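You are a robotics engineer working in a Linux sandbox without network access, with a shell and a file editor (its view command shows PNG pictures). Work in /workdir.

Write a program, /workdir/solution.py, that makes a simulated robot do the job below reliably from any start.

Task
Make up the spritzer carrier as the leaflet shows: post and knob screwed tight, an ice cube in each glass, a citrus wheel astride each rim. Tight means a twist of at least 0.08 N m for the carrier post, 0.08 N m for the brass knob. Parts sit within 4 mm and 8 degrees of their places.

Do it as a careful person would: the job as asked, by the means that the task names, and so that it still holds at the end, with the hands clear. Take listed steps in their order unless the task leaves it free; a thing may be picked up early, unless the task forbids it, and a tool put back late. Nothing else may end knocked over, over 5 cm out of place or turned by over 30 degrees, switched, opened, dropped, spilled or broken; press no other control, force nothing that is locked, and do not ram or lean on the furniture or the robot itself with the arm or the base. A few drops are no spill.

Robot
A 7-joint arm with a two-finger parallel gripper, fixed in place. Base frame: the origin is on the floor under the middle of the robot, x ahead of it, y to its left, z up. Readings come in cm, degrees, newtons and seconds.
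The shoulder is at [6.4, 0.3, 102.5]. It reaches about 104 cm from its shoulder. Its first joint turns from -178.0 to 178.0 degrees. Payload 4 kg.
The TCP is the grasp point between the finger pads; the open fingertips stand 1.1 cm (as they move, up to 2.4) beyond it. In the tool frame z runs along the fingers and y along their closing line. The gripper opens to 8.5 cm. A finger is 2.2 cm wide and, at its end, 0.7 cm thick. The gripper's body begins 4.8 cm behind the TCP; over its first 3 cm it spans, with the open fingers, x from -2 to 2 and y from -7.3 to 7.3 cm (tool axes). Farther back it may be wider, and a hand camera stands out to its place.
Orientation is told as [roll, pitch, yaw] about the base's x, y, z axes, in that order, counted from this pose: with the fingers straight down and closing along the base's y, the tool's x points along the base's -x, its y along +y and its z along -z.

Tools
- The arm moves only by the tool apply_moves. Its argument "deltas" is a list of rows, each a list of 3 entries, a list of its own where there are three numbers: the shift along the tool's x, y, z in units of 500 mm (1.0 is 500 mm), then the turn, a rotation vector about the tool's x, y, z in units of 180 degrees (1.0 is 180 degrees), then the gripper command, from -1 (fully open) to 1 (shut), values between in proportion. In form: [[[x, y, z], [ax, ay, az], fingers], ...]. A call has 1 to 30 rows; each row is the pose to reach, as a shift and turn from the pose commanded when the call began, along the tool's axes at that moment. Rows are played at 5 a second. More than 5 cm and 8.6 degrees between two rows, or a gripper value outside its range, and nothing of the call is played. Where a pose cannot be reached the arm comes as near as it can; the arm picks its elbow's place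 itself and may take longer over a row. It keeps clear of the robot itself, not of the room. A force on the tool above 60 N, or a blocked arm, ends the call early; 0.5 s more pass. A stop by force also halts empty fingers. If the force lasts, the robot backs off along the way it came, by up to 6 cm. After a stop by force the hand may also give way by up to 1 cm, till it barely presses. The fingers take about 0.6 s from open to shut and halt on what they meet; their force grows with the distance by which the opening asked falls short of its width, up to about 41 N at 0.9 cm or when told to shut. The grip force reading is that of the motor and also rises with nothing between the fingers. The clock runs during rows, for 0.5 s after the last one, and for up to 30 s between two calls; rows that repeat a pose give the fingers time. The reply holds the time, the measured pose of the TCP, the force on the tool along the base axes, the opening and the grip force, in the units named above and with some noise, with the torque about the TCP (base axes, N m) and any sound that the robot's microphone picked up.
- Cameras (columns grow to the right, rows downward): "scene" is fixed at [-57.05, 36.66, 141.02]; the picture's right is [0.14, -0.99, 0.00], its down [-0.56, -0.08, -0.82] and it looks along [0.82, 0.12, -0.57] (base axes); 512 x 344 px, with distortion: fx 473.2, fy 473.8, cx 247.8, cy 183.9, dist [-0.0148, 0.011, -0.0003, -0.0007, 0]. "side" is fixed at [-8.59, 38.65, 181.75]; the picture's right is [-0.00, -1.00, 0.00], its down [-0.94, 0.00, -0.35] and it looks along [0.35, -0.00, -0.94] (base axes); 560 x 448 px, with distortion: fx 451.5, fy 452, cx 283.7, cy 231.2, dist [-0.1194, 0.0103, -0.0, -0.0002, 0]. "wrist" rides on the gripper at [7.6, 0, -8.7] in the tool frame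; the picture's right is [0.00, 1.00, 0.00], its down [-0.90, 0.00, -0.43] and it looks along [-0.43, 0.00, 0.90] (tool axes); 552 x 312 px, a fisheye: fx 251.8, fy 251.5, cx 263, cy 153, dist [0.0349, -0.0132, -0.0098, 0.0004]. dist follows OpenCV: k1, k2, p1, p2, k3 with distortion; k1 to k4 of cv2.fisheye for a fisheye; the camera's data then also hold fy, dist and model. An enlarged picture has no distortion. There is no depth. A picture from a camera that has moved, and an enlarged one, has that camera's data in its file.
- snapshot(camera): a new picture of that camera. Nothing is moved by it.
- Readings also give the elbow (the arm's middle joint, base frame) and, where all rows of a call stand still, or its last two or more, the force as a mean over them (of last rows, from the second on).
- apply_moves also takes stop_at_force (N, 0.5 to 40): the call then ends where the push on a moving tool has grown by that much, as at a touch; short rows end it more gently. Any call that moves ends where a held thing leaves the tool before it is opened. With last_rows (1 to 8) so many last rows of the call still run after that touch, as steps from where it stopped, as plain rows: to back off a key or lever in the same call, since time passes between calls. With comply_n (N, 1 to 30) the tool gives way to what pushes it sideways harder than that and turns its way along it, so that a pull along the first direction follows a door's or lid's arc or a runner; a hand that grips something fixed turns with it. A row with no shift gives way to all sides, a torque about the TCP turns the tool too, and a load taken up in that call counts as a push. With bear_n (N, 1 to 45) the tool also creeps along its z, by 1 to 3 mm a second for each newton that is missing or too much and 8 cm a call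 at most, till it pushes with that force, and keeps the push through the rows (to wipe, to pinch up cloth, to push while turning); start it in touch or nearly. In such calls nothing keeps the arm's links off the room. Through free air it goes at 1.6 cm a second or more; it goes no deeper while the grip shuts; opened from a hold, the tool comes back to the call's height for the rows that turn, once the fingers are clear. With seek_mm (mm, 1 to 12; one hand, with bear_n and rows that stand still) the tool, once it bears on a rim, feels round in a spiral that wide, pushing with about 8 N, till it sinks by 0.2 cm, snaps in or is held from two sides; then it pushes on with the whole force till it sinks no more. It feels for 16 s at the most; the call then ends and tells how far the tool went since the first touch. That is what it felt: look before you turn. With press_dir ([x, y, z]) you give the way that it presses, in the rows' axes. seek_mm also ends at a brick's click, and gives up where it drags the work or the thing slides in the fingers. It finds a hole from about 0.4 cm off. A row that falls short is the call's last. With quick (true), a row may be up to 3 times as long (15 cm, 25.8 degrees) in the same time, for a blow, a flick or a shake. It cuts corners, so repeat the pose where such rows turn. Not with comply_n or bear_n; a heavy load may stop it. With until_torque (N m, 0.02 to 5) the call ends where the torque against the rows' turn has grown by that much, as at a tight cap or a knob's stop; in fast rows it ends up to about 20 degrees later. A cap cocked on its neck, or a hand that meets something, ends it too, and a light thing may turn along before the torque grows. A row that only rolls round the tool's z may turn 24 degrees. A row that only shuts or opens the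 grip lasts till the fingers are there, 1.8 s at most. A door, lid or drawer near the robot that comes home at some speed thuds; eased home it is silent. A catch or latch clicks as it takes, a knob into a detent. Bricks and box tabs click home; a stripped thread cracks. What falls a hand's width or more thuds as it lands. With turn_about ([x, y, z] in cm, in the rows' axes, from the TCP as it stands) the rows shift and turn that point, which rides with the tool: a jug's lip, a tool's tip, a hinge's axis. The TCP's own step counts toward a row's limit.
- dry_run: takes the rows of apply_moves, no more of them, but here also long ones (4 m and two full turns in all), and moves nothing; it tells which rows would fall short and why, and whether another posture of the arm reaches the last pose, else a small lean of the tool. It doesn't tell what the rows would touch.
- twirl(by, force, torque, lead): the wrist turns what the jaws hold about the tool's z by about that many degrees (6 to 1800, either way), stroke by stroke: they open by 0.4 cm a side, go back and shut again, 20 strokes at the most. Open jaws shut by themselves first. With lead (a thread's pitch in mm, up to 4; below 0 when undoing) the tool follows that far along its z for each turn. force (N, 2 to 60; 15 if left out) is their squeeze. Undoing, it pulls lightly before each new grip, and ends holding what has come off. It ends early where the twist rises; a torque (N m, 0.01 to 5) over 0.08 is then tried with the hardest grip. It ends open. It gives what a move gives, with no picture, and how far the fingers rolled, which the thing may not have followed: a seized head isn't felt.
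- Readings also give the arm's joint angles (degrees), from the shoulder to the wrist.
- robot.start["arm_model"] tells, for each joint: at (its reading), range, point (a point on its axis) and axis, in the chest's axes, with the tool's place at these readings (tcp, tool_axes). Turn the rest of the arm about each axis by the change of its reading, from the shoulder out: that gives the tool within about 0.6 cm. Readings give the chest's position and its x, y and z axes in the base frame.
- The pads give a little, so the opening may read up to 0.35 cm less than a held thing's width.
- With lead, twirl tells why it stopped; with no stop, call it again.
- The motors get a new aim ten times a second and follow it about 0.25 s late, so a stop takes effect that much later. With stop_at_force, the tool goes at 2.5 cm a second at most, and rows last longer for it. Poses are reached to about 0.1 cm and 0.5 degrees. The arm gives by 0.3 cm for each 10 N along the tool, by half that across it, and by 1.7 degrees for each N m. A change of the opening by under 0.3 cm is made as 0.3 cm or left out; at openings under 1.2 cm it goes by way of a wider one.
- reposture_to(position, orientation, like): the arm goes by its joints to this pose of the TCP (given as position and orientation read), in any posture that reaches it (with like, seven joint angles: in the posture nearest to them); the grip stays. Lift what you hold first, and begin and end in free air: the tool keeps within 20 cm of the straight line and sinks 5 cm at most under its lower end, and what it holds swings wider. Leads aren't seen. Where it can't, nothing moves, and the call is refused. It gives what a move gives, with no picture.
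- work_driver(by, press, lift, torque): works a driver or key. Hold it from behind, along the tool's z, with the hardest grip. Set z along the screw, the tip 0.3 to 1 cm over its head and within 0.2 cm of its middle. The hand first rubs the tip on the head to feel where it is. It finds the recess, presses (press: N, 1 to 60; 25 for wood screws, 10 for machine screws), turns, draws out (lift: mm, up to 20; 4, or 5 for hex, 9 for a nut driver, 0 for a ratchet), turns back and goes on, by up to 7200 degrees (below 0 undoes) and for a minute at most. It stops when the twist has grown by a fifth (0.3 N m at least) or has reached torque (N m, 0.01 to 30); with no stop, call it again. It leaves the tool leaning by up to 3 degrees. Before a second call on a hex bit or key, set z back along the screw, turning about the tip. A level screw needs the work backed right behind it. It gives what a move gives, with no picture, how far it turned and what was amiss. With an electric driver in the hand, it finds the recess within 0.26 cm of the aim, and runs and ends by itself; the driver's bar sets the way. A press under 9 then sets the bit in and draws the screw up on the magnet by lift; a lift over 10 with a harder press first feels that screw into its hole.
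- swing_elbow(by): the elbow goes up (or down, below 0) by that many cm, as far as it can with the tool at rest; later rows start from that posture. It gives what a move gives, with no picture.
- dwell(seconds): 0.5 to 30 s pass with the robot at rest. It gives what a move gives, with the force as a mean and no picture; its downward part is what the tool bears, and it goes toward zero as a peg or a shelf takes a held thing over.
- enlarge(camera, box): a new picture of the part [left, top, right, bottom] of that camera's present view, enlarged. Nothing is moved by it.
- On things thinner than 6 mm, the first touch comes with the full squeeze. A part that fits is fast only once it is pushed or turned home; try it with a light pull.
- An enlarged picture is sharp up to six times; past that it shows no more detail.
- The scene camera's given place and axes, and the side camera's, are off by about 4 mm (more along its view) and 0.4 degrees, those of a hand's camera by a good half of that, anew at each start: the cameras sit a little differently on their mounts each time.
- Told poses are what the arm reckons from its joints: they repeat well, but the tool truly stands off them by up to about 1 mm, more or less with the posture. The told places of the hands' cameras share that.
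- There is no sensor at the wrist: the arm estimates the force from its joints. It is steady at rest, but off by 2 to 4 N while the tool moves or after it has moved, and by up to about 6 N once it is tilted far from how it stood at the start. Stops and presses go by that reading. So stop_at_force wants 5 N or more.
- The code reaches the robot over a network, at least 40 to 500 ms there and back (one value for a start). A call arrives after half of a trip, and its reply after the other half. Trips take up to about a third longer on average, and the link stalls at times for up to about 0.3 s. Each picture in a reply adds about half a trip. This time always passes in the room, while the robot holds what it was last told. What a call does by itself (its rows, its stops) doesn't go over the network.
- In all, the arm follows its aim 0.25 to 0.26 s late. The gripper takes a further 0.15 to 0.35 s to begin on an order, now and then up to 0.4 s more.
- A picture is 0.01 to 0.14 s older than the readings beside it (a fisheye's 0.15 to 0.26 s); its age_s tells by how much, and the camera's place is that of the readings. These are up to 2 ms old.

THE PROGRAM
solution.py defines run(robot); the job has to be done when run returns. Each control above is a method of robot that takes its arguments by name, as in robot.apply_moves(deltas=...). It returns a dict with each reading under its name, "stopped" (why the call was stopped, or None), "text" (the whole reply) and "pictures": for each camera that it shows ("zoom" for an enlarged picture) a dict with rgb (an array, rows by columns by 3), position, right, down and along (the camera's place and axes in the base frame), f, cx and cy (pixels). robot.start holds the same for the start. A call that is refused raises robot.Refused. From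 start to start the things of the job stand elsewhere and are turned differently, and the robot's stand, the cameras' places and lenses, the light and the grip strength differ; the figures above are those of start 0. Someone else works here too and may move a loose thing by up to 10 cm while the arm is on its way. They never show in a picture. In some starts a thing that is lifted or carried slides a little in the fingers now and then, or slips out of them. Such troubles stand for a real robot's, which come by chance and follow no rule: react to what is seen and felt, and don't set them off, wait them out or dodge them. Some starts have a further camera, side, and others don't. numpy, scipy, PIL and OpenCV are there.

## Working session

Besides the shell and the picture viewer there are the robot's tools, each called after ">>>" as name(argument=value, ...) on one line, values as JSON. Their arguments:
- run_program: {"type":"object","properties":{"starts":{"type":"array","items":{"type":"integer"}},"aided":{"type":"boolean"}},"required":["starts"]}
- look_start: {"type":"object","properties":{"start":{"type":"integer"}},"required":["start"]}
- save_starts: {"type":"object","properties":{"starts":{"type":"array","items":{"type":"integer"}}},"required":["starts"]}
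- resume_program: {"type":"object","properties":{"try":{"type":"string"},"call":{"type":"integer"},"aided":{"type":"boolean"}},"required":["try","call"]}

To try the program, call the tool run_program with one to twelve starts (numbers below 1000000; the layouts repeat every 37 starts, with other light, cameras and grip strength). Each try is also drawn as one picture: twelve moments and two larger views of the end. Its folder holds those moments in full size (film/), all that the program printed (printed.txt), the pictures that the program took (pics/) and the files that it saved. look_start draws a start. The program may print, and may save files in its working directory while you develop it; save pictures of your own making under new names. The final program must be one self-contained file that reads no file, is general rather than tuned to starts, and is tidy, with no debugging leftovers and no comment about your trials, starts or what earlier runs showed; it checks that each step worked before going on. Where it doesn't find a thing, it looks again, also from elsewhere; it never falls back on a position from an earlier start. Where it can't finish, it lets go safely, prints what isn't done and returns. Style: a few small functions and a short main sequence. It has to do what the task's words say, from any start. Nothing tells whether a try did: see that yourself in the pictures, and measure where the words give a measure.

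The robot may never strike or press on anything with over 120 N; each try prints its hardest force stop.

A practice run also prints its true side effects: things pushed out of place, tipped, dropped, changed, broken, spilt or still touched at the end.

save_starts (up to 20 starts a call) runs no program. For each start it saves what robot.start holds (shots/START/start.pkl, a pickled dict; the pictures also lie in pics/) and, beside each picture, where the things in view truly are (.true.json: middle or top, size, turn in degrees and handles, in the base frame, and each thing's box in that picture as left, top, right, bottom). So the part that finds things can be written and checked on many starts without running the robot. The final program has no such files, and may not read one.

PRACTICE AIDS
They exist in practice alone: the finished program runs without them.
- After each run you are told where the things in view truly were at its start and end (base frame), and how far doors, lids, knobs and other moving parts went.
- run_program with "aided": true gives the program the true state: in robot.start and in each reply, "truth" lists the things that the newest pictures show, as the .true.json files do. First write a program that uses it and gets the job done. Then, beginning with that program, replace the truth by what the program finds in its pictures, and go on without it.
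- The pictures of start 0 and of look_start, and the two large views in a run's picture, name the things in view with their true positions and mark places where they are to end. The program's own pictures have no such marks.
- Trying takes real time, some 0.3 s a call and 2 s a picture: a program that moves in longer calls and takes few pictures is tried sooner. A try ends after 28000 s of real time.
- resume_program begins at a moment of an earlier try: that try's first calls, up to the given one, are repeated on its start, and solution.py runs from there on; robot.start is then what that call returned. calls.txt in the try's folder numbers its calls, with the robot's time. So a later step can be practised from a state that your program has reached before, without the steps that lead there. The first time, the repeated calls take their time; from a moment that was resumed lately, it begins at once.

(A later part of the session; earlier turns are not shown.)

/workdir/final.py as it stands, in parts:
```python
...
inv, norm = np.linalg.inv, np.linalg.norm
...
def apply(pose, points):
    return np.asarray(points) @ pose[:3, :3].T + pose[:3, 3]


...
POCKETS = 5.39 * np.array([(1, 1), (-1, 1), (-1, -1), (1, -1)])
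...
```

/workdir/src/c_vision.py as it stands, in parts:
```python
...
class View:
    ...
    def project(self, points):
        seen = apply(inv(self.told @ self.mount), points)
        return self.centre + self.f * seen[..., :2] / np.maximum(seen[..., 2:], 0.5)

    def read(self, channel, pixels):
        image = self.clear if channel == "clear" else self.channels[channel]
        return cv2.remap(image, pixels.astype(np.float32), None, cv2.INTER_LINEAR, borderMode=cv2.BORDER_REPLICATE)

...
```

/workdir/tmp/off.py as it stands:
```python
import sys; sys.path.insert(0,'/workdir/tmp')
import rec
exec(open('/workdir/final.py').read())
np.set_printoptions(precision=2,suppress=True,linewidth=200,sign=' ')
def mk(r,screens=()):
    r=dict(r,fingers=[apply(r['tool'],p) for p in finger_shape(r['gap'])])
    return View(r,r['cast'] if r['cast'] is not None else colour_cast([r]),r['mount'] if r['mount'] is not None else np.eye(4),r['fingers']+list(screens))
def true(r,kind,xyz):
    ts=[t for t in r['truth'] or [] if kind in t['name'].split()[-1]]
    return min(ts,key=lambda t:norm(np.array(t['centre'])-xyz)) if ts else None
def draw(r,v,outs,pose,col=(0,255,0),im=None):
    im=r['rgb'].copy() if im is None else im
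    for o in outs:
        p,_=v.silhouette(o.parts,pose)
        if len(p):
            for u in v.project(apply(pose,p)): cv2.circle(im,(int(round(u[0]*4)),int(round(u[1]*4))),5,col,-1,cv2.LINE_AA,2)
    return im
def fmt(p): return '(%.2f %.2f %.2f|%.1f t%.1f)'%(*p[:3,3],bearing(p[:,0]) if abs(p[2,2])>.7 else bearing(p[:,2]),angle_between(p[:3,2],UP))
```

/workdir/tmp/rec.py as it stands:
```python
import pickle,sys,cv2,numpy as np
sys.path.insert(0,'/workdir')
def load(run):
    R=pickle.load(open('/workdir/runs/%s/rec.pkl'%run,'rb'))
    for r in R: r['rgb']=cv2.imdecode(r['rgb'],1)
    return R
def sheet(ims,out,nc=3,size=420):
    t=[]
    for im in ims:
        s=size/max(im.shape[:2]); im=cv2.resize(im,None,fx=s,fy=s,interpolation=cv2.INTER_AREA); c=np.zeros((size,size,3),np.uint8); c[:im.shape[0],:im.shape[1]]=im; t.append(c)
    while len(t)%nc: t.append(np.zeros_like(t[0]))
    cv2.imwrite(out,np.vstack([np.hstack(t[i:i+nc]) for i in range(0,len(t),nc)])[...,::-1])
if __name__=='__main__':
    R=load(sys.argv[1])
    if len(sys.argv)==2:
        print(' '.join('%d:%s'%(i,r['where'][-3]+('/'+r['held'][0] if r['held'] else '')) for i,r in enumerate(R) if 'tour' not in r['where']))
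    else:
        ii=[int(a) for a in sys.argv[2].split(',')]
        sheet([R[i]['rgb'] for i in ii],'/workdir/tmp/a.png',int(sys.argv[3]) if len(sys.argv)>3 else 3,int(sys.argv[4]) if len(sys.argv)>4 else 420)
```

>>> run_program(starts=[151,160,161,162,163,164,165,166,167,168,169,170])

```text
start 151: the program ran to its end; ended at 957 s after 305 calls; force stops 0; side effects: none; picture: runs/071_start151/film.png
truly, at the start (base frame, cm): spritzer carrier middle [33.1, 41.0, 76.0], turned 151.0 degrees; spritzer glass middle [26.1, 19.4, 78.2], turned -109.0 degrees; berry ice cube middle [43.2, 10.3, 75.9], turned -36.0 degrees; lime wheel middle [54.4, 32.3, 76.9], turned 30.0 degrees; spritzer glass middle [6.8, 64.8, 78.2], turned -173.0 degrees; berry ice cube middle [48.4, 7.3, 75.9], turned -32.0 degrees; lemon wheel middle [57.0, 27.8, 76.9], turned 30.0 degrees; spritzer glass middle [7.0, 45.9, 78.2], turned -67.0 degrees; berry ice cube middle [46.2, 15.5, 75.9], turned -28.0 degrees; lime wheel middle [59.6, 23.3, 76.9], turned 30.0 degrees; spritzer glass middle [15.8, 53.9, 78.2], turned -123.0 degrees; berry ice cube middle [51.4, 12.5, 75.9], turned -24.0 degrees; lemon wheel middle [62.2, 18.8, 76.9], turned 30.0 degrees; carrier post middle [15.2, 34.0, 75.4], turned -57.0 degrees; brass knob middle [25.4, 65.4, 75.6], turned 143.0 degrees; ice dish middle [47.3, 11.4, 74.6], turned -30.0 degrees
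truly, at the end (base frame, cm): spritzer carrier middle [33.1, 41.0, 76.0], turned 150.0 degrees; spritzer glass middle [25.8, 38.9, 79.4], turned -49.0 degrees; berry ice cube middle [25.6, 38.8, 77.5], turned 61.0 degrees; lime wheel middle [43.1, 43.8, 83.0], turned 15.0 degrees; spritzer glass middle [35.1, 33.6, 79.4], turned -112.0 degrees; berry ice cube middle [35.0, 33.6, 77.5], turned 59.0 degrees; lemon wheel middle [30.5, 50.9, 83.0], turned 106.0 degrees; spritzer glass middle [40.5, 43.0, 79.4], turned 83.0 degrees; berry ice cube middle [31.1, 48.4, 77.5], turned -121.0 degrees; lime wheel middle [23.2, 38.3, 83.0], turned -165.0 degrees; spritzer glass middle [31.1, 48.4, 79.4], turned 26.0 degrees; berry ice cube middle [40.3, 42.9, 77.5], turned 64.0 degrees; lemon wheel middle [35.9, 31.0, 83.0], turned -74.0 degrees; carrier post middle [33.1, 41.0, 83.6], turned -179.0 degrees; brass knob middle [33.1, 41.0, 91.0], turned -82.0 degrees; leaflet middle [53.4, 58.5, 87.3], turned -46.0 degrees
14 done 447 s  [] c 0.28/2 c 0.14/-3 c 0.22/4 c 0.12/-0 w 0.10/1 w 0.04/0 w 0.12/-0 w 0.07/0

start 160: the program ran to its end; ended at 1289 s after 528 calls; force stops 0; side effects: none; picture: runs/071_start160/film.png
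truly, at the start (base frame, cm): spritzer carrier middle [27.3, 41.4, 76.0], turned 140.0 degrees; spritzer glass middle [46.4, 55.4, 78.2], turned -78.0 degrees; berry ice cube middle [40.9, 23.4, 75.9], turned -54.0 degrees; lime wheel middle [52.6, 43.9, 76.9], turned 33.0 degrees; spritzer glass middle [14.2, 55.5, 78.2], turned 149.0 degrees; berry ice cube middle [44.9, 19.0, 75.9], turned -50.0 degrees; lemon wheel middle [55.5, 39.5, 76.9], turned 33.0 degrees; spritzer glass middle [35.5, 65.6, 78.2], turned -127.0 degrees; berry ice cube middle [45.3, 27.4, 75.9], turned -46.0 degrees; lime wheel middle [58.3, 35.2, 76.9], turned 33.0 degrees; spritzer glass middle [36.2, 82.8, 78.2], turned 171.0 degrees; berry ice cube middle [49.3, 23.0, 75.9], turned -42.0 degrees; lemon wheel middle [61.2, 30.8, 76.9], turned 33.0 degrees; carrier post middle [21.8, 76.8, 75.4], turned -28.0 degrees; brass knob middle [38.6, 50.8, 75.6], turned 126.0 degrees; ice dish middle [45.1, 23.2, 74.6], turned -48.0 degrees
truly, at the end (base frame, cm): spritzer carrier middle [27.3, 41.5, 76.0], turned 138.0 degrees; spritzer glass middle [34.9, 41.9, 79.4], turned 43.0 degrees; berry ice cube middle [27.6, 33.8, 77.5], turned -136.0 degrees; lime wheel middle [16.8, 41.0, 83.0], turned 3.0 degrees; spritzer glass middle [27.0, 49.1, 79.4], turned -166.0 degrees; berry ice cube middle [19.5, 41.2, 77.5], turned -43.0 degrees; lemon wheel middle [27.7, 31.1, 83.0], turned -88.0 degrees; spritzer glass middle [19.6, 41.1, 79.4], turned 162.0 degrees; berry ice cube middle [35.0, 41.7, 77.5], turned -46.0 degrees; lime wheel middle [37.6, 41.9, 83.0], turned 2.0 degrees; spritzer glass middle [27.6, 33.9, 79.4], turned -132.0 degrees; berry ice cube middle [26.8, 49.1, 77.5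], turned 47.0 degrees; lemon wheel middle [26.7, 51.9, 83.0], turned 93.0 degrees; carrier post middle [27.3, 41.5, 83.6], turned -102.0 degrees; brass knob middle [27.3, 41.5, 91.0], turned -142.0 degrees; ice dish middle [45.1, 23.2, 74.6], turned -48.0 degrees
14 done 632 s  ['post:fill the thing has slipped from the fingers', 'shake_ice', 'shake_ice', 'shake_ice', 'lime wheel:line_up the thing has slipped from the fingers', 'make_room', 'lime wheel:line_up the thing has slipped from the fingers'] c 0.12/-1 c 0.08/-3 c 0.15/-3 c 0.12/-0 w 0.07/0 w 0.06/-0 w 0.06/-0 w 0.11/-0

start 161: the program ran to its end; ended at 1832 s after 768 calls; force stops 0; side effects: none; picture: runs/071_start161/film.png
truly, at the start (base frame, cm): spritzer carrier middle [31.9, 43.7, 76.0], turned 118.0 degrees; spritzer glass middle [12.8, 53.1, 78.2], turned 94.0 degrees; berry ice cube middle [41.7, 21.7, 75.9], turned -48.0 degrees; lime wheel middle [51.9, 34.8, 76.9], turned 55.0 degrees; spritzer glass middle [2.2, 69.8, 78.2], turned -161.0 degrees; berry ice cube middle [46.2, 17.7, 75.9], turned -44.0 degrees; lemon wheel middle [56.2, 31.9, 76.9], turned 55.0 degrees; spritzer glass middle [41.1, 59.8, 78.2], turned 90.0 degrees; berry ice cube middle [45.7, 26.1, 75.9], turned -40.0 degrees; lime wheel middle [60.5, 28.9, 76.9], turned 55.0 degrees; spritzer glass middle [33.0, 70.4, 78.2], turned 31.0 degrees; berry ice cube middle [50.2, 22.1, 75.9], turned -36.0 degrees; lemon wheel middle [64.8, 25.9, 76.9], turned 55.0 degrees; carrier post middle [52.3, 49.2, 75.4], turned 53.0 degrees; brass knob middle [24.1, 84.2, 75.6], turned -46.0 degrees; ice dish middle [45.9, 21.9, 74.6], turned -42.0 degrees
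truly, at the end (base frame, cm): spritzer carrier middle [31.9, 43.7, 76.0], turned 114.0 degrees; spritzer glass middle [34.7, 50.8, 79.4], turned -160.0 degrees; berry ice cube middle [39.1, 40.9, 83.1], turned -65.0 degrees; lime wheel middle [51.9, 34.8, 76.9], turned 55.0 degrees; spritzer glass middle [24.8, 46.6, 79.4], turned -47.0 degrees; berry ice cube middle [34.7, 50.7, 77.5], turned 24.0 degrees; lemon wheel middle [56.2, 31.9, 76.9], turned 55.0 degrees; spritzer glass middle [38.9, 40.8, 79.4], turned 145.0 degrees; berry ice cube middle [39.1, 40.7, 80.3], turned -65.0 degrees; lime wheel middle [60.5, 28.9, 76.9], turned 55.0 degrees; spritzer glass middle [29.2, 36.6, 79.4], turned 27.0 degrees; berry ice cube middle [38.3, 40.5, 77.5], turned 114.0 degrees; lemon wheel middle [64.8, 25.9, 76.9], turned 55.0 degrees; carrier post middle [31.9, 43.7, 83.6], turned -113.0 degrees; brass knob middle [31.9, 43.7, 91.0], turned 75.0 degrees
7 done 814 s  ['post:fill the thing has slipped from the fingers', 'knob:close_on the knob is not in the fingers', 'knob:fill the thing has slipped from the fingers', 'knob:set_aside the thing has slipped from the fingers', 'knob:fill the thing has slipped from the fingers', 'turn_ice', 'shake_ice', 'cube:shake_ice the cube is not in its place', 'cube:fill the cube is not in its place', 'cube:fill the cube is not in its place', 'cube:fill no cube was found', 'cube:fill no cube was found', 'cube:fill no cube was found'] c 0.74/23 c 0.78/-29 c 0.47/1 c 0.08/1

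start 162: the program ran to its end; ended at 1512 s after 667 calls; force stops 0; side effects: none; picture: runs/071_start162/film.png
truly, at the start (base frame, cm): spritzer carrier middle [43.0, 38.3, 76.0], turned -41.0 degrees; spritzer glass middle [18.8, 36.8, 78.2], turned -130.0 degrees; berry ice cube middle [48.9, 15.5, 75.9], turned -49.0 degrees; lime wheel middle [62.3, 32.8, 76.9], turned 31.0 degrees; spritzer glass middle [30.9, 27.4, 78.2], turned 97.0 degrees; berry ice cube middle [53.3, 11.4, 75.9], turned -45.0 degrees; lemon wheel middle [65.0, 28.3, 76.9], turned 31.0 degrees; spritzer glass middle [19.3, 74.1, 78.2], turned 152.0 degrees; berry ice cube middle [53.0, 19.9, 75.9], turned -41.0 degrees; lime wheel middle [67.7, 23.9, 76.9], turned 31.0 degrees; spritzer glass middle [6.1, 52.3, 78.2], turned 148.0 degrees; berry ice cube middle [57.4, 15.7, 75.9], turned -37.0 degrees; lemon wheel middle [70.4, 19.4, 76.9], turned 31.0 degrees; carrier post middle [29.4, 54.9, 75.4], turned -88.0 degrees; brass knob middle [10.3, 42.7, 75.6], turned -2.0 degrees; ice dish middle [53.2, 15.6, 74.6], turned -43.0 degrees
truly, at the end (base frame, cm): spritzer carrier middle [42.9, 38.3, 76.0], turned -44.0 degrees; spritzer glass middle [50.6, 38.5, 79.4], turned -57.0 degrees; berry ice cube middle [50.5, 38.6, 77.5], turned -135.0 degrees; lime wheel middle [53.3, 38.5, 83.0], turned 1.0 degrees; spritzer glass middle [35.4, 38.2, 79.4], turned 143.0 degrees; berry ice cube middle [42.8, 45.7, 77.5], turned -134.0 degrees; lemon wheel middle [42.8, 48.6, 83.0], turned 91.0 degrees; spritzer glass middle [43.1, 30.7, 79.4], turned -153.0 degrees; berry ice cube middle [35.3, 38.2, 77.5], turned -134.0 degrees; lime wheel middle [32.6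, 38.2, 83.0], turned -179.0 degrees; spritzer glass middle [43.0, 46.0, 79.4], turned 103.0 degrees; berry ice cube middle [43.1, 30.6, 77.5], turned 46.0 degrees; lemon wheel middle [43.1, 28.1, 83.0], turned -89.0 degrees; carrier post middle [42.9, 38.3, 83.6], turned 135.0 degrees; brass knob middle [42.9, 38.3, 91.0], turned 18.0 degrees; leaflet middle [59.4, 58.6, 87.3], turned -46.0 degrees
14 done 709 s  ['glass:line_up the thing has slipped from the fingers', 'glass:fill no glass was found', 'glass:sight the glass is no longer where it was', 'shake_ice', 'turn_ice'] c 0.06/-0 c 0.09/-0 c 0.30/-0 c 0.16/0 w 0.04/0 w 0.15/-0 w 0.14/-0 w 0.03/1

start 163: the program ran to its end; ended at 933 s after 314 calls; force stops 0; side effects: none; picture: runs/071_start163/film.png
truly, at the start (base frame, cm): spritzer carrier middle [42.9, 44.5, 76.0], turned -3.0 degrees; spritzer glass middle [34.8, 25.8, 78.2], turned -127.0 degrees; berry ice cube middle [52.5, 18.3, 75.9], turned -33.0 degrees; lime wheel middle [62.3, 35.4, 76.9], turned 45.0 degrees; spritzer glass middle [14.1, 48.3, 78.2], turned -150.0 degrees; berry ice cube middle [57.9, 15.6, 75.9], turned -29.0 degrees; lemon wheel middle [66.0, 31.8, 76.9], turned 45.0 degrees; spritzer glass middle [23.0, 37.1, 78.2], turned 78.0 degrees; berry ice cube middle [55.3, 23.7, 75.9], turned -25.0 degrees; lime wheel middle [69.7, 28.1, 76.9], turned 45.0 degrees; spritzer glass middle [31.9, 66.3, 78.2], turned -125.0 degrees; berry ice cube middle [60.6, 21.0, 75.9], turned -21.0 degrees; lemon wheel middle [73.3, 24.4, 76.9], turned 45.0 degrees; carrier post middle [17.4, 65.0, 75.4], turned 114.0 degrees; brass knob middle [27.5, 59.7, 75.6], turned 123.0 degrees; ice dish middle [56.6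, 19.6, 74.6], turned -27.0 degrees
truly, at the end (base frame, cm): spritzer carrier middle [42.8, 44.6, 76.0], turned -6.0 degrees; spritzer glass middle [47.7, 38.7, 79.4], turned -133.0 degrees; berry ice cube middle [38.1, 50.6, 77.5], turned 84.0 degrees; lime wheel middle [50.8, 51.2, 83.0], turned 39.0 degrees; spritzer glass middle [48.8, 49.4, 79.4], turned -156.0 degrees; berry ice cube middle [48.7, 49.4, 77.5], turned -6.0 degrees; lemon wheel middle [36.4, 52.6, 83.0], turned 128.0 degrees; spritzer glass middle [38.1, 50.7, 79.4], turned 161.0 degrees; berry ice cube middle [47.6, 38.8, 77.5], turned -6.0 degrees; lime wheel middle [34.8, 38.1, 83.0], turned 39.0 degrees; spritzer glass middle [36.9, 39.9, 79.4], turned 138.0 degrees; berry ice cube middle [36.8, 39.9, 77.5], turned 82.0 degrees; lemon wheel middle [49.4, 36.6, 83.0], turned -51.0 degrees; carrier post middle [42.8, 44.6, 83.6], turned -177.0 degrees; brass knob middle [42.8, 44.6, 91.0], turned -153.0 degrees; leaflet middle [67.7, 56.6, 87.3], turned -45.0 degrees
14 done 448 s  [] c 0.05/-2 c 0.10/1 c 0.08/-1 c 0.05/-1 w 0.01/-0 w 0.04/0 w 0.10/-0 w 0.08/-0

start 164: the program ran to its end; ended at 1324 s after 535 calls; force stops 0; side effects: none; picture: runs/071_start164/film.png
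truly, at the start (base frame, cm): spritzer carrier middle [41.1, 30.8, 76.0], turned -153.0 degrees; spritzer glass middle [14.9, 48.6, 78.2], turned 133.0 degrees; berry ice cube middle [52.7, 12.5, 75.9], turned -49.0 degrees; lime wheel middle [64.7, 25.1, 76.9], turned 64.0 degrees; spritzer glass middle [22.3, 69.8, 78.2], turned -48.0 degrees; berry ice cube middle [57.1, 8.4, 75.9], turned -45.0 degrees; lemon wheel middle [69.4, 22.8, 76.9], turned 64.0 degrees; spritzer glass middle [55.9, 43.0, 78.2], turned 151.0 degrees; berry ice cube middle [56.8, 16.9, 75.9], turned -41.0 degrees; lime wheel middle [74.1, 20.5, 76.9], turned 64.0 degrees; spritzer glass middle [29.2, 50.9, 78.2], turned -118.0 degrees; berry ice cube middle [61.2, 12.8, 75.9], turned -37.0 degrees; lemon wheel middle [78.7, 18.2, 76.9], turned 64.0 degrees; carrier post middle [42.6, 62.5, 75.4], turned 134.0 degrees; brass knob middle [44.1, 50.5, 75.6], turned 134.0 degrees; ice dish middle [56.9, 12.6, 74.6], turned -43.0 degrees
truly, at the end (base frame, cm): spritzer carrier middle [41.1, 30.7, 76.0], turned -161.0 degrees; spritzer glass middle [44.5, 37.6, 79.4], turned 62.0 degrees; berry ice cube middle [34.3, 34.0, 77.5], turned -71.0 degrees; lime wheel middle [45.6, 40.0, 83.0], turned 64.0 degrees; spritzer glass middle [37.8, 23.9, 79.4], turned -12.0 degrees; berry ice cube middle [48.1, 27.4, 77.5], turned -75.0 degrees; lemon wheel middle [50.5, 26.3, 83.0], turned 154.0 degrees; spritzer glass middle [34.4, 34.0, 79.4], turned 151.0 degrees; berry ice cube middle [37.8, 24.0, 77.5], turned -72.0 degrees; lime wheel middle [36.6, 21.4, 83.0], turned 64.0 degrees; spritzer glass middle [48.0, 27.3, 79.4], turned -9.0 degrees; berry ice cube middle [44.5, 37.6, 77.5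], turned 14.0 degrees; lemon wheel middle [31.9, 35.3, 83.0], turned -26.0 degrees; carrier post middle [41.1, 30.7, 83.6], turned 154.0 degrees; brass knob middle [41.1, 30.7, 91.0], turned -111.0 degrees; ice dish middle [56.9, 12.6, 74.6], turned -43.0 degrees
14 done 640 s  ['post:set_aside the thing has slipped from the fingers', 'shake_ice', 'shake_ice', 'shake_ice', 'turn_ice', 'shake_ice', 'shake_ice', 'shake_ice', 'shake_ice', 'shake_ice', 'turn_ice'] c 0.03/-5 c 0.04/1 c 0.15/-1 c 0.05/-6 w 0.02/-0 w 0.08/0 w 0.08/-0 w 0.09/-0

start 165: the program ran to its end; ended at 1172 s after 378 calls; force stops 0; side effects: none; picture: runs/071_start165/film.png
truly, at the start (base frame, cm): spritzer carrier middle [31.0, 46.7, 76.0], turned 141.0 degrees; spritzer glass middle [16.3, 65.7, 78.2], turned 149.0 degrees; berry ice cube middle [35.8, 24.5, 75.9], turned -36.0 degrees; lime wheel middle [56.7, 38.0, 76.9], turned 23.0 degrees; spritzer glass middle [7.3, 57.7, 78.2], turned -32.0 degrees; berry ice cube middle [41.0, 21.6, 75.9], turned -32.0 degrees; lemon wheel middle [58.7, 33.3, 76.9], turned 23.0 degrees; spritzer glass middle [19.4, 57.6, 78.2], turned -45.0 degrees; berry ice cube middle [38.8, 29.7, 75.9], turned -28.0 degrees; lime wheel middle [60.8, 28.5, 76.9], turned 23.0 degrees; spritzer glass middle [-2.3, 60.5, 78.2], turned -54.0 degrees; berry ice cube middle [44.0, 26.8, 75.9], turned -24.0 degrees; lemon wheel middle [62.9, 23.7, 76.9], turned 23.0 degrees; carrier post middle [25.6, 78.3, 75.4], turned -5.0 degrees; brass knob middle [30.2, 67.5, 75.6], turned -83.0 degrees; ice dish middle [39.9, 25.7, 74.6], turned -30.0 degrees
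truly, at the end (base frame, cm): spritzer carrier middle [31.0, 46.6, 76.0], turned 129.0 degrees; spritzer glass middle [30.2, 39.1, 79.4], turned -83.0 degrees; berry ice cube middle [30.3, 39.1, 77.5], turned -52.0 degrees; lime wheel middle [20.7, 47.6, 83.0], turned 174.0 degrees; spritzer glass middle [31.9, 54.2, 79.4], turned -82.0 degrees; berry ice cube middle [23.4, 47.5, 77.5], turned -141.0 degrees; lemon wheel middle [29.9, 36.3, 83.0], turned 84.0 degrees; spritzer glass middle [23.4, 47.5, 79.4], turned 0.0 degrees; berry ice cube middle [38.5, 45.9, 77.5], turned 39.0 degrees; lime wheel middle [41.3, 45.5, 83.0], turned -6.0 degrees; spritzer glass middle [38.6, 46.0, 79.4], turned 75.0 degrees; berry ice cube middle [31.7, 54.1, 77.5], turned -51.0 degrees; lemon wheel middle [32.0, 56.9, 83.0], turned 84.0 degrees; carrier post middle [31.0, 46.6, 83.6], turned 165.0 degrees; brass knob middle [31.0, 46.6, 91.0], turned -11.0 degrees; leaflet middle [59.5, 59.7, 87.3], turned -47.0 degrees
14 done 543 s  ['post:sight the post is no longer where it was', 'turn_ice'] c 0.12/-1 c 0.08/-1 c 0.13/2 c 0.15/1 w 0.02/-0 w 0.06/0 w 0.12/0 w 0.14/-0

start 166: the program ran to its end; ended at 1370 s after 454 calls; force stops 0; side effects: none; picture: runs/071_start166/film.png
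truly, at the start (base frame, cm): spritzer carrier middle [28.9, 28.7, 76.0], turned -136.0 degrees; spritzer glass middle [27.7, 53.1, 78.2], turned 164.0 degrees; berry ice cube middle [39.8, 10.0, 75.9], turned -35.0 degrees; lime wheel middle [50.6, 26.7, 76.9], turned 51.0 degrees; spritzer glass middle [6.8, 44.6, 78.2], turned -165.0 degrees; berry ice cube middle [45.0, 7.1, 75.9], turned -31.0 degrees; lemon wheel middle [54.6, 23.4, 76.9], turned 51.0 degrees; spritzer glass middle [43.1, 40.3, 78.2], turned -139.0 degrees; berry ice cube middle [42.7, 15.2, 75.9], turned -27.0 degrees; lime wheel middle [58.6, 20.1, 76.9], turned 51.0 degrees; spritzer glass middle [8.5, 64.2, 78.2], turned -6.0 degrees; berry ice cube middle [48.0, 12.3, 75.9], turned -23.0 degrees; lemon wheel middle [62.7, 16.9, 76.9], turned 51.0 degrees; carrier post middle [19.1, 48.7, 75.4], turned -46.0 degrees; brass knob middle [15.8, 39.3, 75.6], turned -82.0 degrees; ice dish middle [43.9, 11.1, 74.6], turned -29.0 degrees
truly, at the end (base frame, cm): spritzer carrier middle [28.9, 28.7, 76.0], turned -136.0 degrees; spritzer glass middle [21.4, 28.8, 79.4], turned -162.0 degrees; berry ice cube middle [28.7, 21.2, 77.5], turned -44.0 degrees; lime wheel middle [29.2, 39.0, 83.0], turned 89.0 degrees; spritzer glass middle [29.2, 36.3, 79.4], turned 145.0 degrees; berry ice cube middle [21.6, 28.6, 77.5], turned 48.0 degrees; lemon wheel middle [39.3, 28.5, 83.0], turned -1.0 degrees; spritzer glass middle [36.6, 28.5, 79.4], turned 175.0 degrees; berry ice cube middle [36.7, 28.6, 77.5], turned -137.0 degrees; lime wheel middle [28.8, 18.4, 83.0], turned -91.0 degrees; spritzer glass middle [28.8, 21.1, 79.4], turned -56.0 degrees; berry ice cube middle [29.2, 36.3, 77.5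], turned -47.0 degrees; lemon wheel middle [18.7, 28.9, 83.0], turned 178.0 degrees; carrier post middle [28.9, 28.7, 83.6], turned 145.0 degrees; brass knob middle [28.9, 28.7, 91.0], turned 50.0 degrees; ice dish middle [43.9, 11.1, 74.6], turned -29.0 degrees
14 done 609 s  ['glass:fill the thing has slipped from the fingers', 'shake_ice', 'shake_ice', 'shake_ice', 'shake_ice', 'shake_ice'] c 0.06/-1 c 0.34/5 c 0.17/3 c 0.12/0 w 0.05/0 w 0.11/0 w 0.16/0 w 0.07/-0

start 167: the program ran to its end; ended at 1101 s after 359 calls; force stops 0; side effects: none; picture: runs/071_start167/film.png
truly, at the start (base frame, cm): spritzer carrier middle [44.0, 41.1, 76.0], turned 29.0 degrees; spritzer glass middle [36.4, 23.8, 78.2], turned 107.0 degrees; berry ice cube middle [51.3, 13.4, 75.9], turned -37.0 degrees; lime wheel middle [64.3, 26.7, 76.9], turned 54.0 degrees; spritzer glass middle [15.0, 60.1, 78.2], turned -56.0 degrees; berry ice cube middle [56.4, 10.4, 75.9], turned -33.0 degrees; lemon wheel middle [68.5, 23.7, 76.9], turned 54.0 degrees; spritzer glass middle [28.9, 51.4, 78.2], turned 86.0 degrees; berry ice cube middle [54.3, 18.6, 75.9], turned -29.0 degrees; lime wheel middle [72.7, 20.7, 76.9], turned 54.0 degrees; spritzer glass middle [22.8, 38.5, 78.2], turned -135.0 degrees; berry ice cube middle [59.5, 15.5, 75.9], turned -25.0 degrees; lemon wheel middle [76.9, 17.6, 76.9], turned 54.0 degrees; carrier post middle [44.3, 62.0, 75.4], turned -47.0 degrees; brass knob middle [32.9, 63.8, 75.6], turned -121.0 degrees; ice dish middle [55.4, 14.5, 74.6], turned -31.0 degrees
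truly, at the end (base frame, cm): spritzer carrier middle [44.0, 41.1, 76.0], turned 29.0 degrees; spritzer glass middle [36.7, 43.2, 79.4], turned -128.0 degrees; berry ice cube middle [37.0, 43.4, 77.5], turned -152.0 degrees; lime wheel middle [46.9, 51.1, 83.0], turned 74.0 degrees; spritzer glass middle [42.0, 33.8, 79.4], turned -27.0 degrees; berry ice cube middle [51.5, 39.0, 77.5], turned -151.0 degrees; lemon wheel middle [54.0, 38.2, 83.0], turned -17.0 degrees; spritzer glass middle [46.3, 48.4, 79.4], turned 114.0 degrees; berry ice cube middle [42.0, 33.7, 77.5], turned -152.0 degrees; lime wheel middle [41.1, 31.3, 83.0], turned 74.0 degrees; spritzer glass middle [51.4, 39.1, 79.4], turned -17.0 degrees; berry ice cube middle [46.2, 48.4, 77.5], turned -59.0 degrees; lemon wheel middle [34.2, 44.0, 83.0], turned 164.0 degrees; carrier post middle [44.0, 41.1, 83.6], turned -42.0 degrees; brass knob middle [44.0, 41.1, 91.0], turned -23.0 degrees; leaflet middle [63.6, 62.3, 87.3], turned -45.0 degrees
14 done 509 s  ['shake_ice', 'shake_ice', 'shake_ice', 'turn_ice'] c 0.09/2 c 0.27/-0 c 0.10/0 c 0.10/1 w 0.05/0 w 0.07/-0 w 0.13/1 w 0.07/-0

start 168: the program ran to its end; ended at 1207 s after 449 calls; force stops 0; side effects: none; picture: runs/071_start168/film.png
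truly, at the start (base frame, cm): spritzer carrier middle [49.8, 42.3, 76.0], turned 45.0 degrees; spritzer glass middle [30.9, 45.5, 78.2], turned -164.0 degrees; berry ice cube middle [56.4, 15.3, 75.9], turned -86.0 degrees; lime wheel middle [68.7, 28.1, 76.9], turned 44.0 degrees; spritzer glass middle [34.2, 29.1, 78.2], turned -115.0 degrees; berry ice cube middle [57.5, 9.3, 75.9], turned -82.0 degrees; lemon wheel middle [72.3, 24.4, 76.9], turned 44.0 degrees; spritzer glass middle [35.6, 53.1, 78.2], turned 44.0 degrees; berry ice cube middle [62.3, 16.3, 75.9], turned -78.0 degrees; lime wheel middle [76.0, 20.7, 76.9], turned 44.0 degrees; spritzer glass middle [25.3, 65.1, 78.2], turned 137.0 degrees; berry ice cube middle [63.4, 10.4, 75.9], turned -74.0 degrees; lemon wheel middle [79.6, 16.9, 76.9], turned 44.0 degrees; carrier post middle [39.8, 62.9, 75.4], turned -80.0 degrees; brass knob middle [22.7, 39.2, 75.6], turned -92.0 degrees; ice dish middle [59.9, 12.8, 74.6], turned -80.0 degrees
truly, at the end (base frame, cm): spritzer carrier middle [49.8, 42.2, 76.0], turned 42.0 degrees; spritzer glass middle [50.2, 49.9, 79.4], turned -55.0 degrees; berry ice cube middle [42.1, 42.6, 77.5], turned 41.0 degrees; lime wheel middle [50.4, 52.5, 83.0], turned 87.0 degrees; spritzer glass middle [57.4, 42.0, 79.4], turned -37.0 degrees; berry ice cube middle [57.5, 42.0, 77.5], turned 133.0 degrees; lemon wheel middle [60.1, 41.8, 83.0], turned -3.0 degrees; spritzer glass middle [42.2, 42.7, 79.4], turned -5.0 degrees; berry ice cube middle [49.3, 34.6, 77.5], turned 37.0 degrees; lime wheel middle [49.3, 32.0, 83.0], turned -93.0 degrees; spritzer glass middle [49.5, 34.6, 79.4], turned 164.0 degrees; berry ice cube middle [50.2, 49.9, 77.5], turned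 -48.0 degrees; lemon wheel middle [39.4, 42.7, 83.0], turned -3.0 degrees; carrier post middle [49.8, 42.2, 83.6], turned -58.0 degrees; brass knob middle [49.8, 42.2, 91.0], turned 29.0 degrees; leaflet middle [67.8, 57.9, 87.3], turned -45.0 degrees
14 done 565 s  ['shake_ice', 'shake_ice', 'turn_ice', 'shake_ice', 'turn_ice', 'shake_ice', 'shake_ice', 'shake_ice', 'shake_ice'] c 0.09/-0 c 0.06/-1 c 0.08/-5 c 0.12/1 w 0.06/0 w 0.05/0 w 0.07/0 w 0.09/1

start 169: the program ran to its end; ended at 1136 s after 457 calls; force stops 0; side effects: none; picture: runs/071_start169/film.png
truly, at the start (base frame, cm): spritzer carrier middle [37.4, 45.8, 76.0], turned -141.0 degrees; spritzer glass middle [9.2, 55.4, 78.2], turned -112.0 degrees; berry ice cube middle [40.5, 19.2, 75.9], turned -54.0 degrees; lime wheel middle [55.9, 35.9, 76.9], turned 24.0 degrees; spritzer glass middle [19.1, 63.4, 78.2], turned 33.0 degrees; berry ice cube middle [44.6, 14.7, 75.9], turned -50.0 degrees; lemon wheel middle [58.0, 31.1, 76.9], turned 24.0 degrees; spritzer glass middle [16.8, 38.5, 78.2], turned 53.0 degrees; berry ice cube middle [45.0, 23.2, 75.9], turned -46.0 degrees; lime wheel middle [60.1, 26.4, 76.9], turned 24.0 degrees; spritzer glass middle [27.5, 67.4, 78.2], turned -145.0 degrees; berry ice cube middle [49.0, 18.8, 75.9], turned -42.0 degrees; lemon wheel middle [62.2, 21.6, 76.9], turned 24.0 degrees; carrier post middle [4.7, 73.3, 75.4], turned -16.0 degrees; brass knob middle [22.0, 52.0, 75.6], turned 148.0 degrees; ice dish middle [44.8, 19.0, 74.6], turned -48.0 degrees
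truly, at the end (base frame, cm): spritzer carrier middle [37.3, 45.8, 76.0], turned -149.0 degrees; spritzer glass middle [39.1, 53.3, 79.4], turned 11.0 degrees; berry ice cube middle [35.4, 38.5, 77.5], turned 27.0 degrees; lime wheel middle [39.6, 55.9, 83.0], turned 76.0 degrees; spritzer glass middle [30.0, 47.7, 79.4], turned 65.0 degrees; berry ice cube middle [29.8, 47.8, 77.5], turned -61.0 degrees; lemon wheel middle [27.2, 48.3, 83.0], turned 166.0 degrees; spritzer glass middle [44.8, 43.9, 79.4], turned -6.0 degrees; berry ice cube middle [44.7, 44.0, 77.5], turned -57.0 degrees; lime wheel middle [34.7, 35.8, 83.0], turned 76.0 degrees; spritzer glass middle [35.3, 38.5, 79.4], turned -115.0 degrees; berry ice cube middle [39.3, 53.3, 77.5], turned 30.0 degrees; lemon wheel middle [47.4, 43.4, 83.0], turned -14.0 degrees; carrier post middle [37.3, 45.8, 83.6], turned 92.0 degrees; brass knob middle [37.3, 45.8, 91.0], turned 159.0 degrees; leaflet middle [54.8, 63.8, 87.3], turned -44.0 degrees
14 done 563 s  ['post:fill the thing has slipped from the fingers', 'glass:fill the thing has slipped from the fingers', 'shake_ice', 'shake_ice', 'shake_ice', 'shake_ice'] c 0.13/-1 c 0.12/-1 c 0.11/-4 c 0.02/3 w 0.12/-0 w 0.12/-0 w 0.10/0 w 0.07/0

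start 170: the program ran to its end; ended at 1068 s after 358 calls; force stops 0; side effects: none; picture: runs/071_start170/film.png
truly, at the start (base frame, cm): spritzer carrier middle [49.6, 40.3, 76.0], turned 123.0 degrees; spritzer glass middle [30.5, 29.7, 78.2], turned 129.0 degrees; berry ice cube middle [51.7, 13.8, 75.9], turned -60.0 degrees; lime wheel middle [63.6, 24.1, 76.9], turned 65.0 degrees; spritzer glass middle [8.9, 52.7, 78.2], turned -160.0 degrees; berry ice cube middle [55.3, 9.0, 75.9], turned -56.0 degrees; lemon wheel middle [68.3, 21.9, 76.9], turned 65.0 degrees; spritzer glass middle [34.5, 48.9, 78.2], turned -45.0 degrees; berry ice cube middle [56.6, 17.4, 75.9], turned -52.0 degrees; lime wheel middle [73.0, 19.7, 76.9], turned 65.0 degrees; spritzer glass middle [30.4, 58.1, 78.2], turned 44.0 degrees; berry ice cube middle [60.1, 12.5, 75.9], turned -48.0 degrees; lemon wheel middle [77.8, 17.6, 76.9], turned 65.0 degrees; carrier post middle [22.9, 66.5, 75.4], turned 87.0 degrees; brass knob middle [40.9, 61.9, 75.6], turned -10.0 degrees; ice dish middle [55.9, 13.2, 74.6], turned -54.0 degrees
truly, at the end (base frame, cm): spritzer carrier middle [49.6, 40.3, 76.0], turned 122.0 degrees; spritzer glass middle [42.2, 42.1, 79.4], turned 161.0 degrees; berry ice cube middle [57.1, 38.6, 77.5], turned -61.0 degrees; lime wheel middle [59.7, 38.0, 83.0], turned -13.0 degrees; spritzer glass middle [51.4, 47.7, 79.4], turned -128.0 degrees; berry ice cube middle [51.5, 47.6, 77.5], turned -153.0 degrees; lemon wheel middle [51.9, 50.4, 83.0], turned 77.0 degrees; spritzer glass middle [57.1, 38.6, 79.4], turned 2.0 degrees; berry ice cube middle [42.1, 42.0, 77.5], turned -58.0 degrees; lime wheel middle [39.6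, 42.7, 83.0], turned 167.0 degrees; spritzer glass middle [48.0, 32.9, 79.4], turned 77.0 degrees; berry ice cube middle [48.0, 32.8, 77.5], turned -150.0 degrees; lemon wheel middle [47.4, 30.2, 83.0], turned 77.0 degrees; carrier post middle [49.6, 40.3, 83.6], turned -58.0 degrees; brass knob middle [49.6, 40.3, 91.0], turned 114.0 degrees; leaflet middle [62.5, 63.8, 87.3], turned -44.0 degrees
14 done 516 s  ['shake_ice', 'shake_ice'] c 0.06/0 c 0.02/-3 c 0.04/-3 c 0.22/-7 w 0.07/0 w 0.07/0 w 0.08/-0 w 0.03/-0
```

```bash
cd /workdir && grep -n "TROUBLE\|judge cube\|^ *shake_ice\|^ *turn_ice\|====" runs/071_start161/log.txt | sed -n '/cube/,$p' | cut -c1-130 | head -36; grep -n -B3 "judge cube" runs/071_start161/log.txt | grep pic | head -14 | cut -c1-60 | tr '\n' ' '
```

```text
624:fill ==== cube (34.58 50.81 76.10|113.7 t0.0)
650: -> judge cube True False q0.89,0.89,0.20  off [-0.02  0.1   0.    0.    0.   11.22] 
651: turn_ice 
666: -> judge cube True True q0.89,0.73,0.76  off [-0.02  0.07  0.    0.    0.    0.63] 
667:fill ==== cube (38.93 40.94 76.10|113.7 t0.0)
694: -> judge cube True False q0.87,0.38,0.40  off [-0.04 -0.5   0.    0.    0.   -0.72] 
695: shake_ice 
721:  -> judge cube False False q0.36,0.42,0.44  off [  0.18   0.64   0.     0.     0.   -12.23] 
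722:  TROUBLE in shake_ice the cube is not in its place
757: -> judge cube False False q0.24,0.26,0.22  off [  0.57   0.56   0.     0.     0.    31.59] 
759: -> judge cube False False q0.19,0.15,0.23  off [  0.41   0.68   0.     0.     0.   -28.34] 
761: -> judge cube False False q0.33,0.40,0.33  off [  0.02   0.67   0.     0.     0.    11.32] 
763: -> judge cube True True q0.89,0.89,0.89  off [-0.01  0.09  0.    0.    0.    0.84] 
788:fill ==== cube (38.91 40.94 76.10|113.7 t0.0)
814: -> judge cube False False q0.47,0.24,0.20  off [-0.33 -0.18  0.    0.    0.   -0.43] 
815: TROUBLE in fill the cube is not in its place
850: -> judge cube False False q0.04,0.20,0.11  off [-0.37  0.64  0.    0.    0.   28.83] 
852: -> judge cube False False q0.19,0.23,0.23  off [  0.38   0.82   0.     0.     0.    37.78] 
854: -> judge cube False False q0.47,0.24,0.18  off [-0.34 -0.19  0.    0.    0.   -0.46] 
856: -> judge cube True True q0.89,0.89,0.89  off [-0.02  0.06  0.    0.    0.    0.84] 
881:fill ==== cube (38.90 40.95 76.10|113.7 t0.0)
907: -> judge cube False False q0.47,0.20,0.22  off [ 0.29 -0.35  0.    0.    0.    1.32] 
908: TROUBLE in fill the cube is not in its place
943: -> judge cube False False q0.13,0.24,0.22  off [-0.3   0.73  0.    0.    0.   25.86] 
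945: -> judge cube False False q0.06,0.15,0.00  off [-0.31  0.57  0.    0.    0.   26.15] 
947: -> judge cube False False q0.47,0.20,0.22  off [ 0.29 -0.34  0.    0.    0.    1.01] 
949: -> judge cube True True q0.89,0.89,0.89  off [-0.01  0.06  0.    0.    0.    0.57] 
974:fill ==== cube (38.90 40.94 76.10|113.7 t0.0)
975: TROUBLE in fill no cube was found
1010: -> judge cube False False q0.27,0.20,0.20  off [ 0.22  0.76  0.    0.    0.   -6.7 ] 
1012: -> judge cube False False q0.25,0.15,0.21  off [ 0.02  0.8   0.    0.    0.   -2.97] 
1014: -> judge cube False False q0.42,0.20,0.18  off [ 0.27  0.38  0.    0.    0.    1.76] 
1016: -> judge cube True True q0.89,0.89,0.89  off [-0.01  0.08  0.    0.    0.    0.77] 
1060:fill ==== cube (38.90 40.95 76.10|113.7 t0.0)
1061: TROUBLE in fill no cube was found
1096: -> judge cube False False q0.07,0.22,0.20  off [-0.13  0.73  0.    0.    0.   23.18] 
648- #443 pic133 [148, 30, 378, 261] 664- #454 pic135 [147, 29, 378, 260] 692- #472 pic139 [147, 30, 378, 260] 719-  #489 pic143 [147, 31, 378, 262] 812- #547 pic165 [147, 30, 378, 261] 905- #605 pic187 [147, 30, 378, 261] 
```

```bash
cd /workdir && grep -B2 "judge cube" runs/070_start146/log.txt 2>/dev/null | head -1; grep -n -B2 "judge cube False False q0.36" runs/061_start146/log.txt | cut -c1-80; sed -n '745,764p' runs/071_start161/log.txt | grep "pic\|judge" | cut -c1-90; cat > tmp/t2.py <<'E'
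exec(open('/workdir/tmp/off.py').read())
def crop(r,k):
    v=mk(r); c=apply(r['carrier'],np.r_[POCKETS[k],3.5]); p=v.project(c).astype(int); h=int(v.f/norm(c-v.told[:3,3])*4.2)
    return cv2.resize(r['rgb'][max(p[1]-h,0):p[1]+h,max(p[0]-h,0):p[0]+h],(400,400),interpolation=cv2.INTER_CUBIC)
def pocket(r): return int(np.argmin(norm(POCKETS-apply(inv(r['carrier']),np.array(r['position']))[:2],axis=1)))
if __name__=='__main__':
    ims=[]
    for a in sys.argv[1:]:
        run,ii=a.split(':'); R=rec.load(run)
        for i in ii.split(','): r=R[int(i)]; ims.append(crop(r,pocket(r)))
    rec.sheet(ims,'/workdir/tmp/a.png',4,400)
E
python3 tmp/t2.py 071_start161:135,139,143,151,152,153,165,187
```

```text
308- #201 pic49 [148, 30, 379, 261]
309- -> track_carrier q0.94 (45.30 45.82 74.00|39.5 t0.0)
310: -> judge cube False False q0.36,0.42,0.51  off [-0.05 -0.72  0.    0.    0.
 #509 pic151 [131, 41, 327, 237]
 #511 pic152 [148, 30, 379, 261]
 #513 pic153 [147, 29, 378, 260]
 #515 pic154 [147, 30, 377, 261]
 -> judge post True True q0.00  off [ 0.    0.    0.39  0.    0.    0.  ] 
 -> judge knob True True q0.94  off [-0.03  0.    0.08  0.    0.    0.  ] 
 -> judge glass True True q0.80  off [-0.01 -0.09 -0.05  0.    0.    0.  ] 
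 -> judge cube False False q0.24,0.26,0.22  off [  0.57   0.56   0.     0.     0.    31.59
 -> judge glass True True q0.77  off [-0.05 -0.05 -0.07  0.    0.    0.  ] 
 -> judge cube False False q0.19,0.15,0.23  off [  0.41   0.68   0.     0.     0.   -28.34
 -> judge glass True True q0.84  off [ 0.07  0.03 -0.06  0.    0.    0.  ] 
 -> judge cube False False q0.33,0.40,0.33  off [  0.02   0.67   0.     0.     0.    11.32
 -> judge glass True True q0.81  off [-0.    0.01 -0.04  0.    0.    0.  ] 
 -> judge cube True True q0.89,0.89,0.89  off [-0.01  0.09  0.    0.    0.    0.84] 
```

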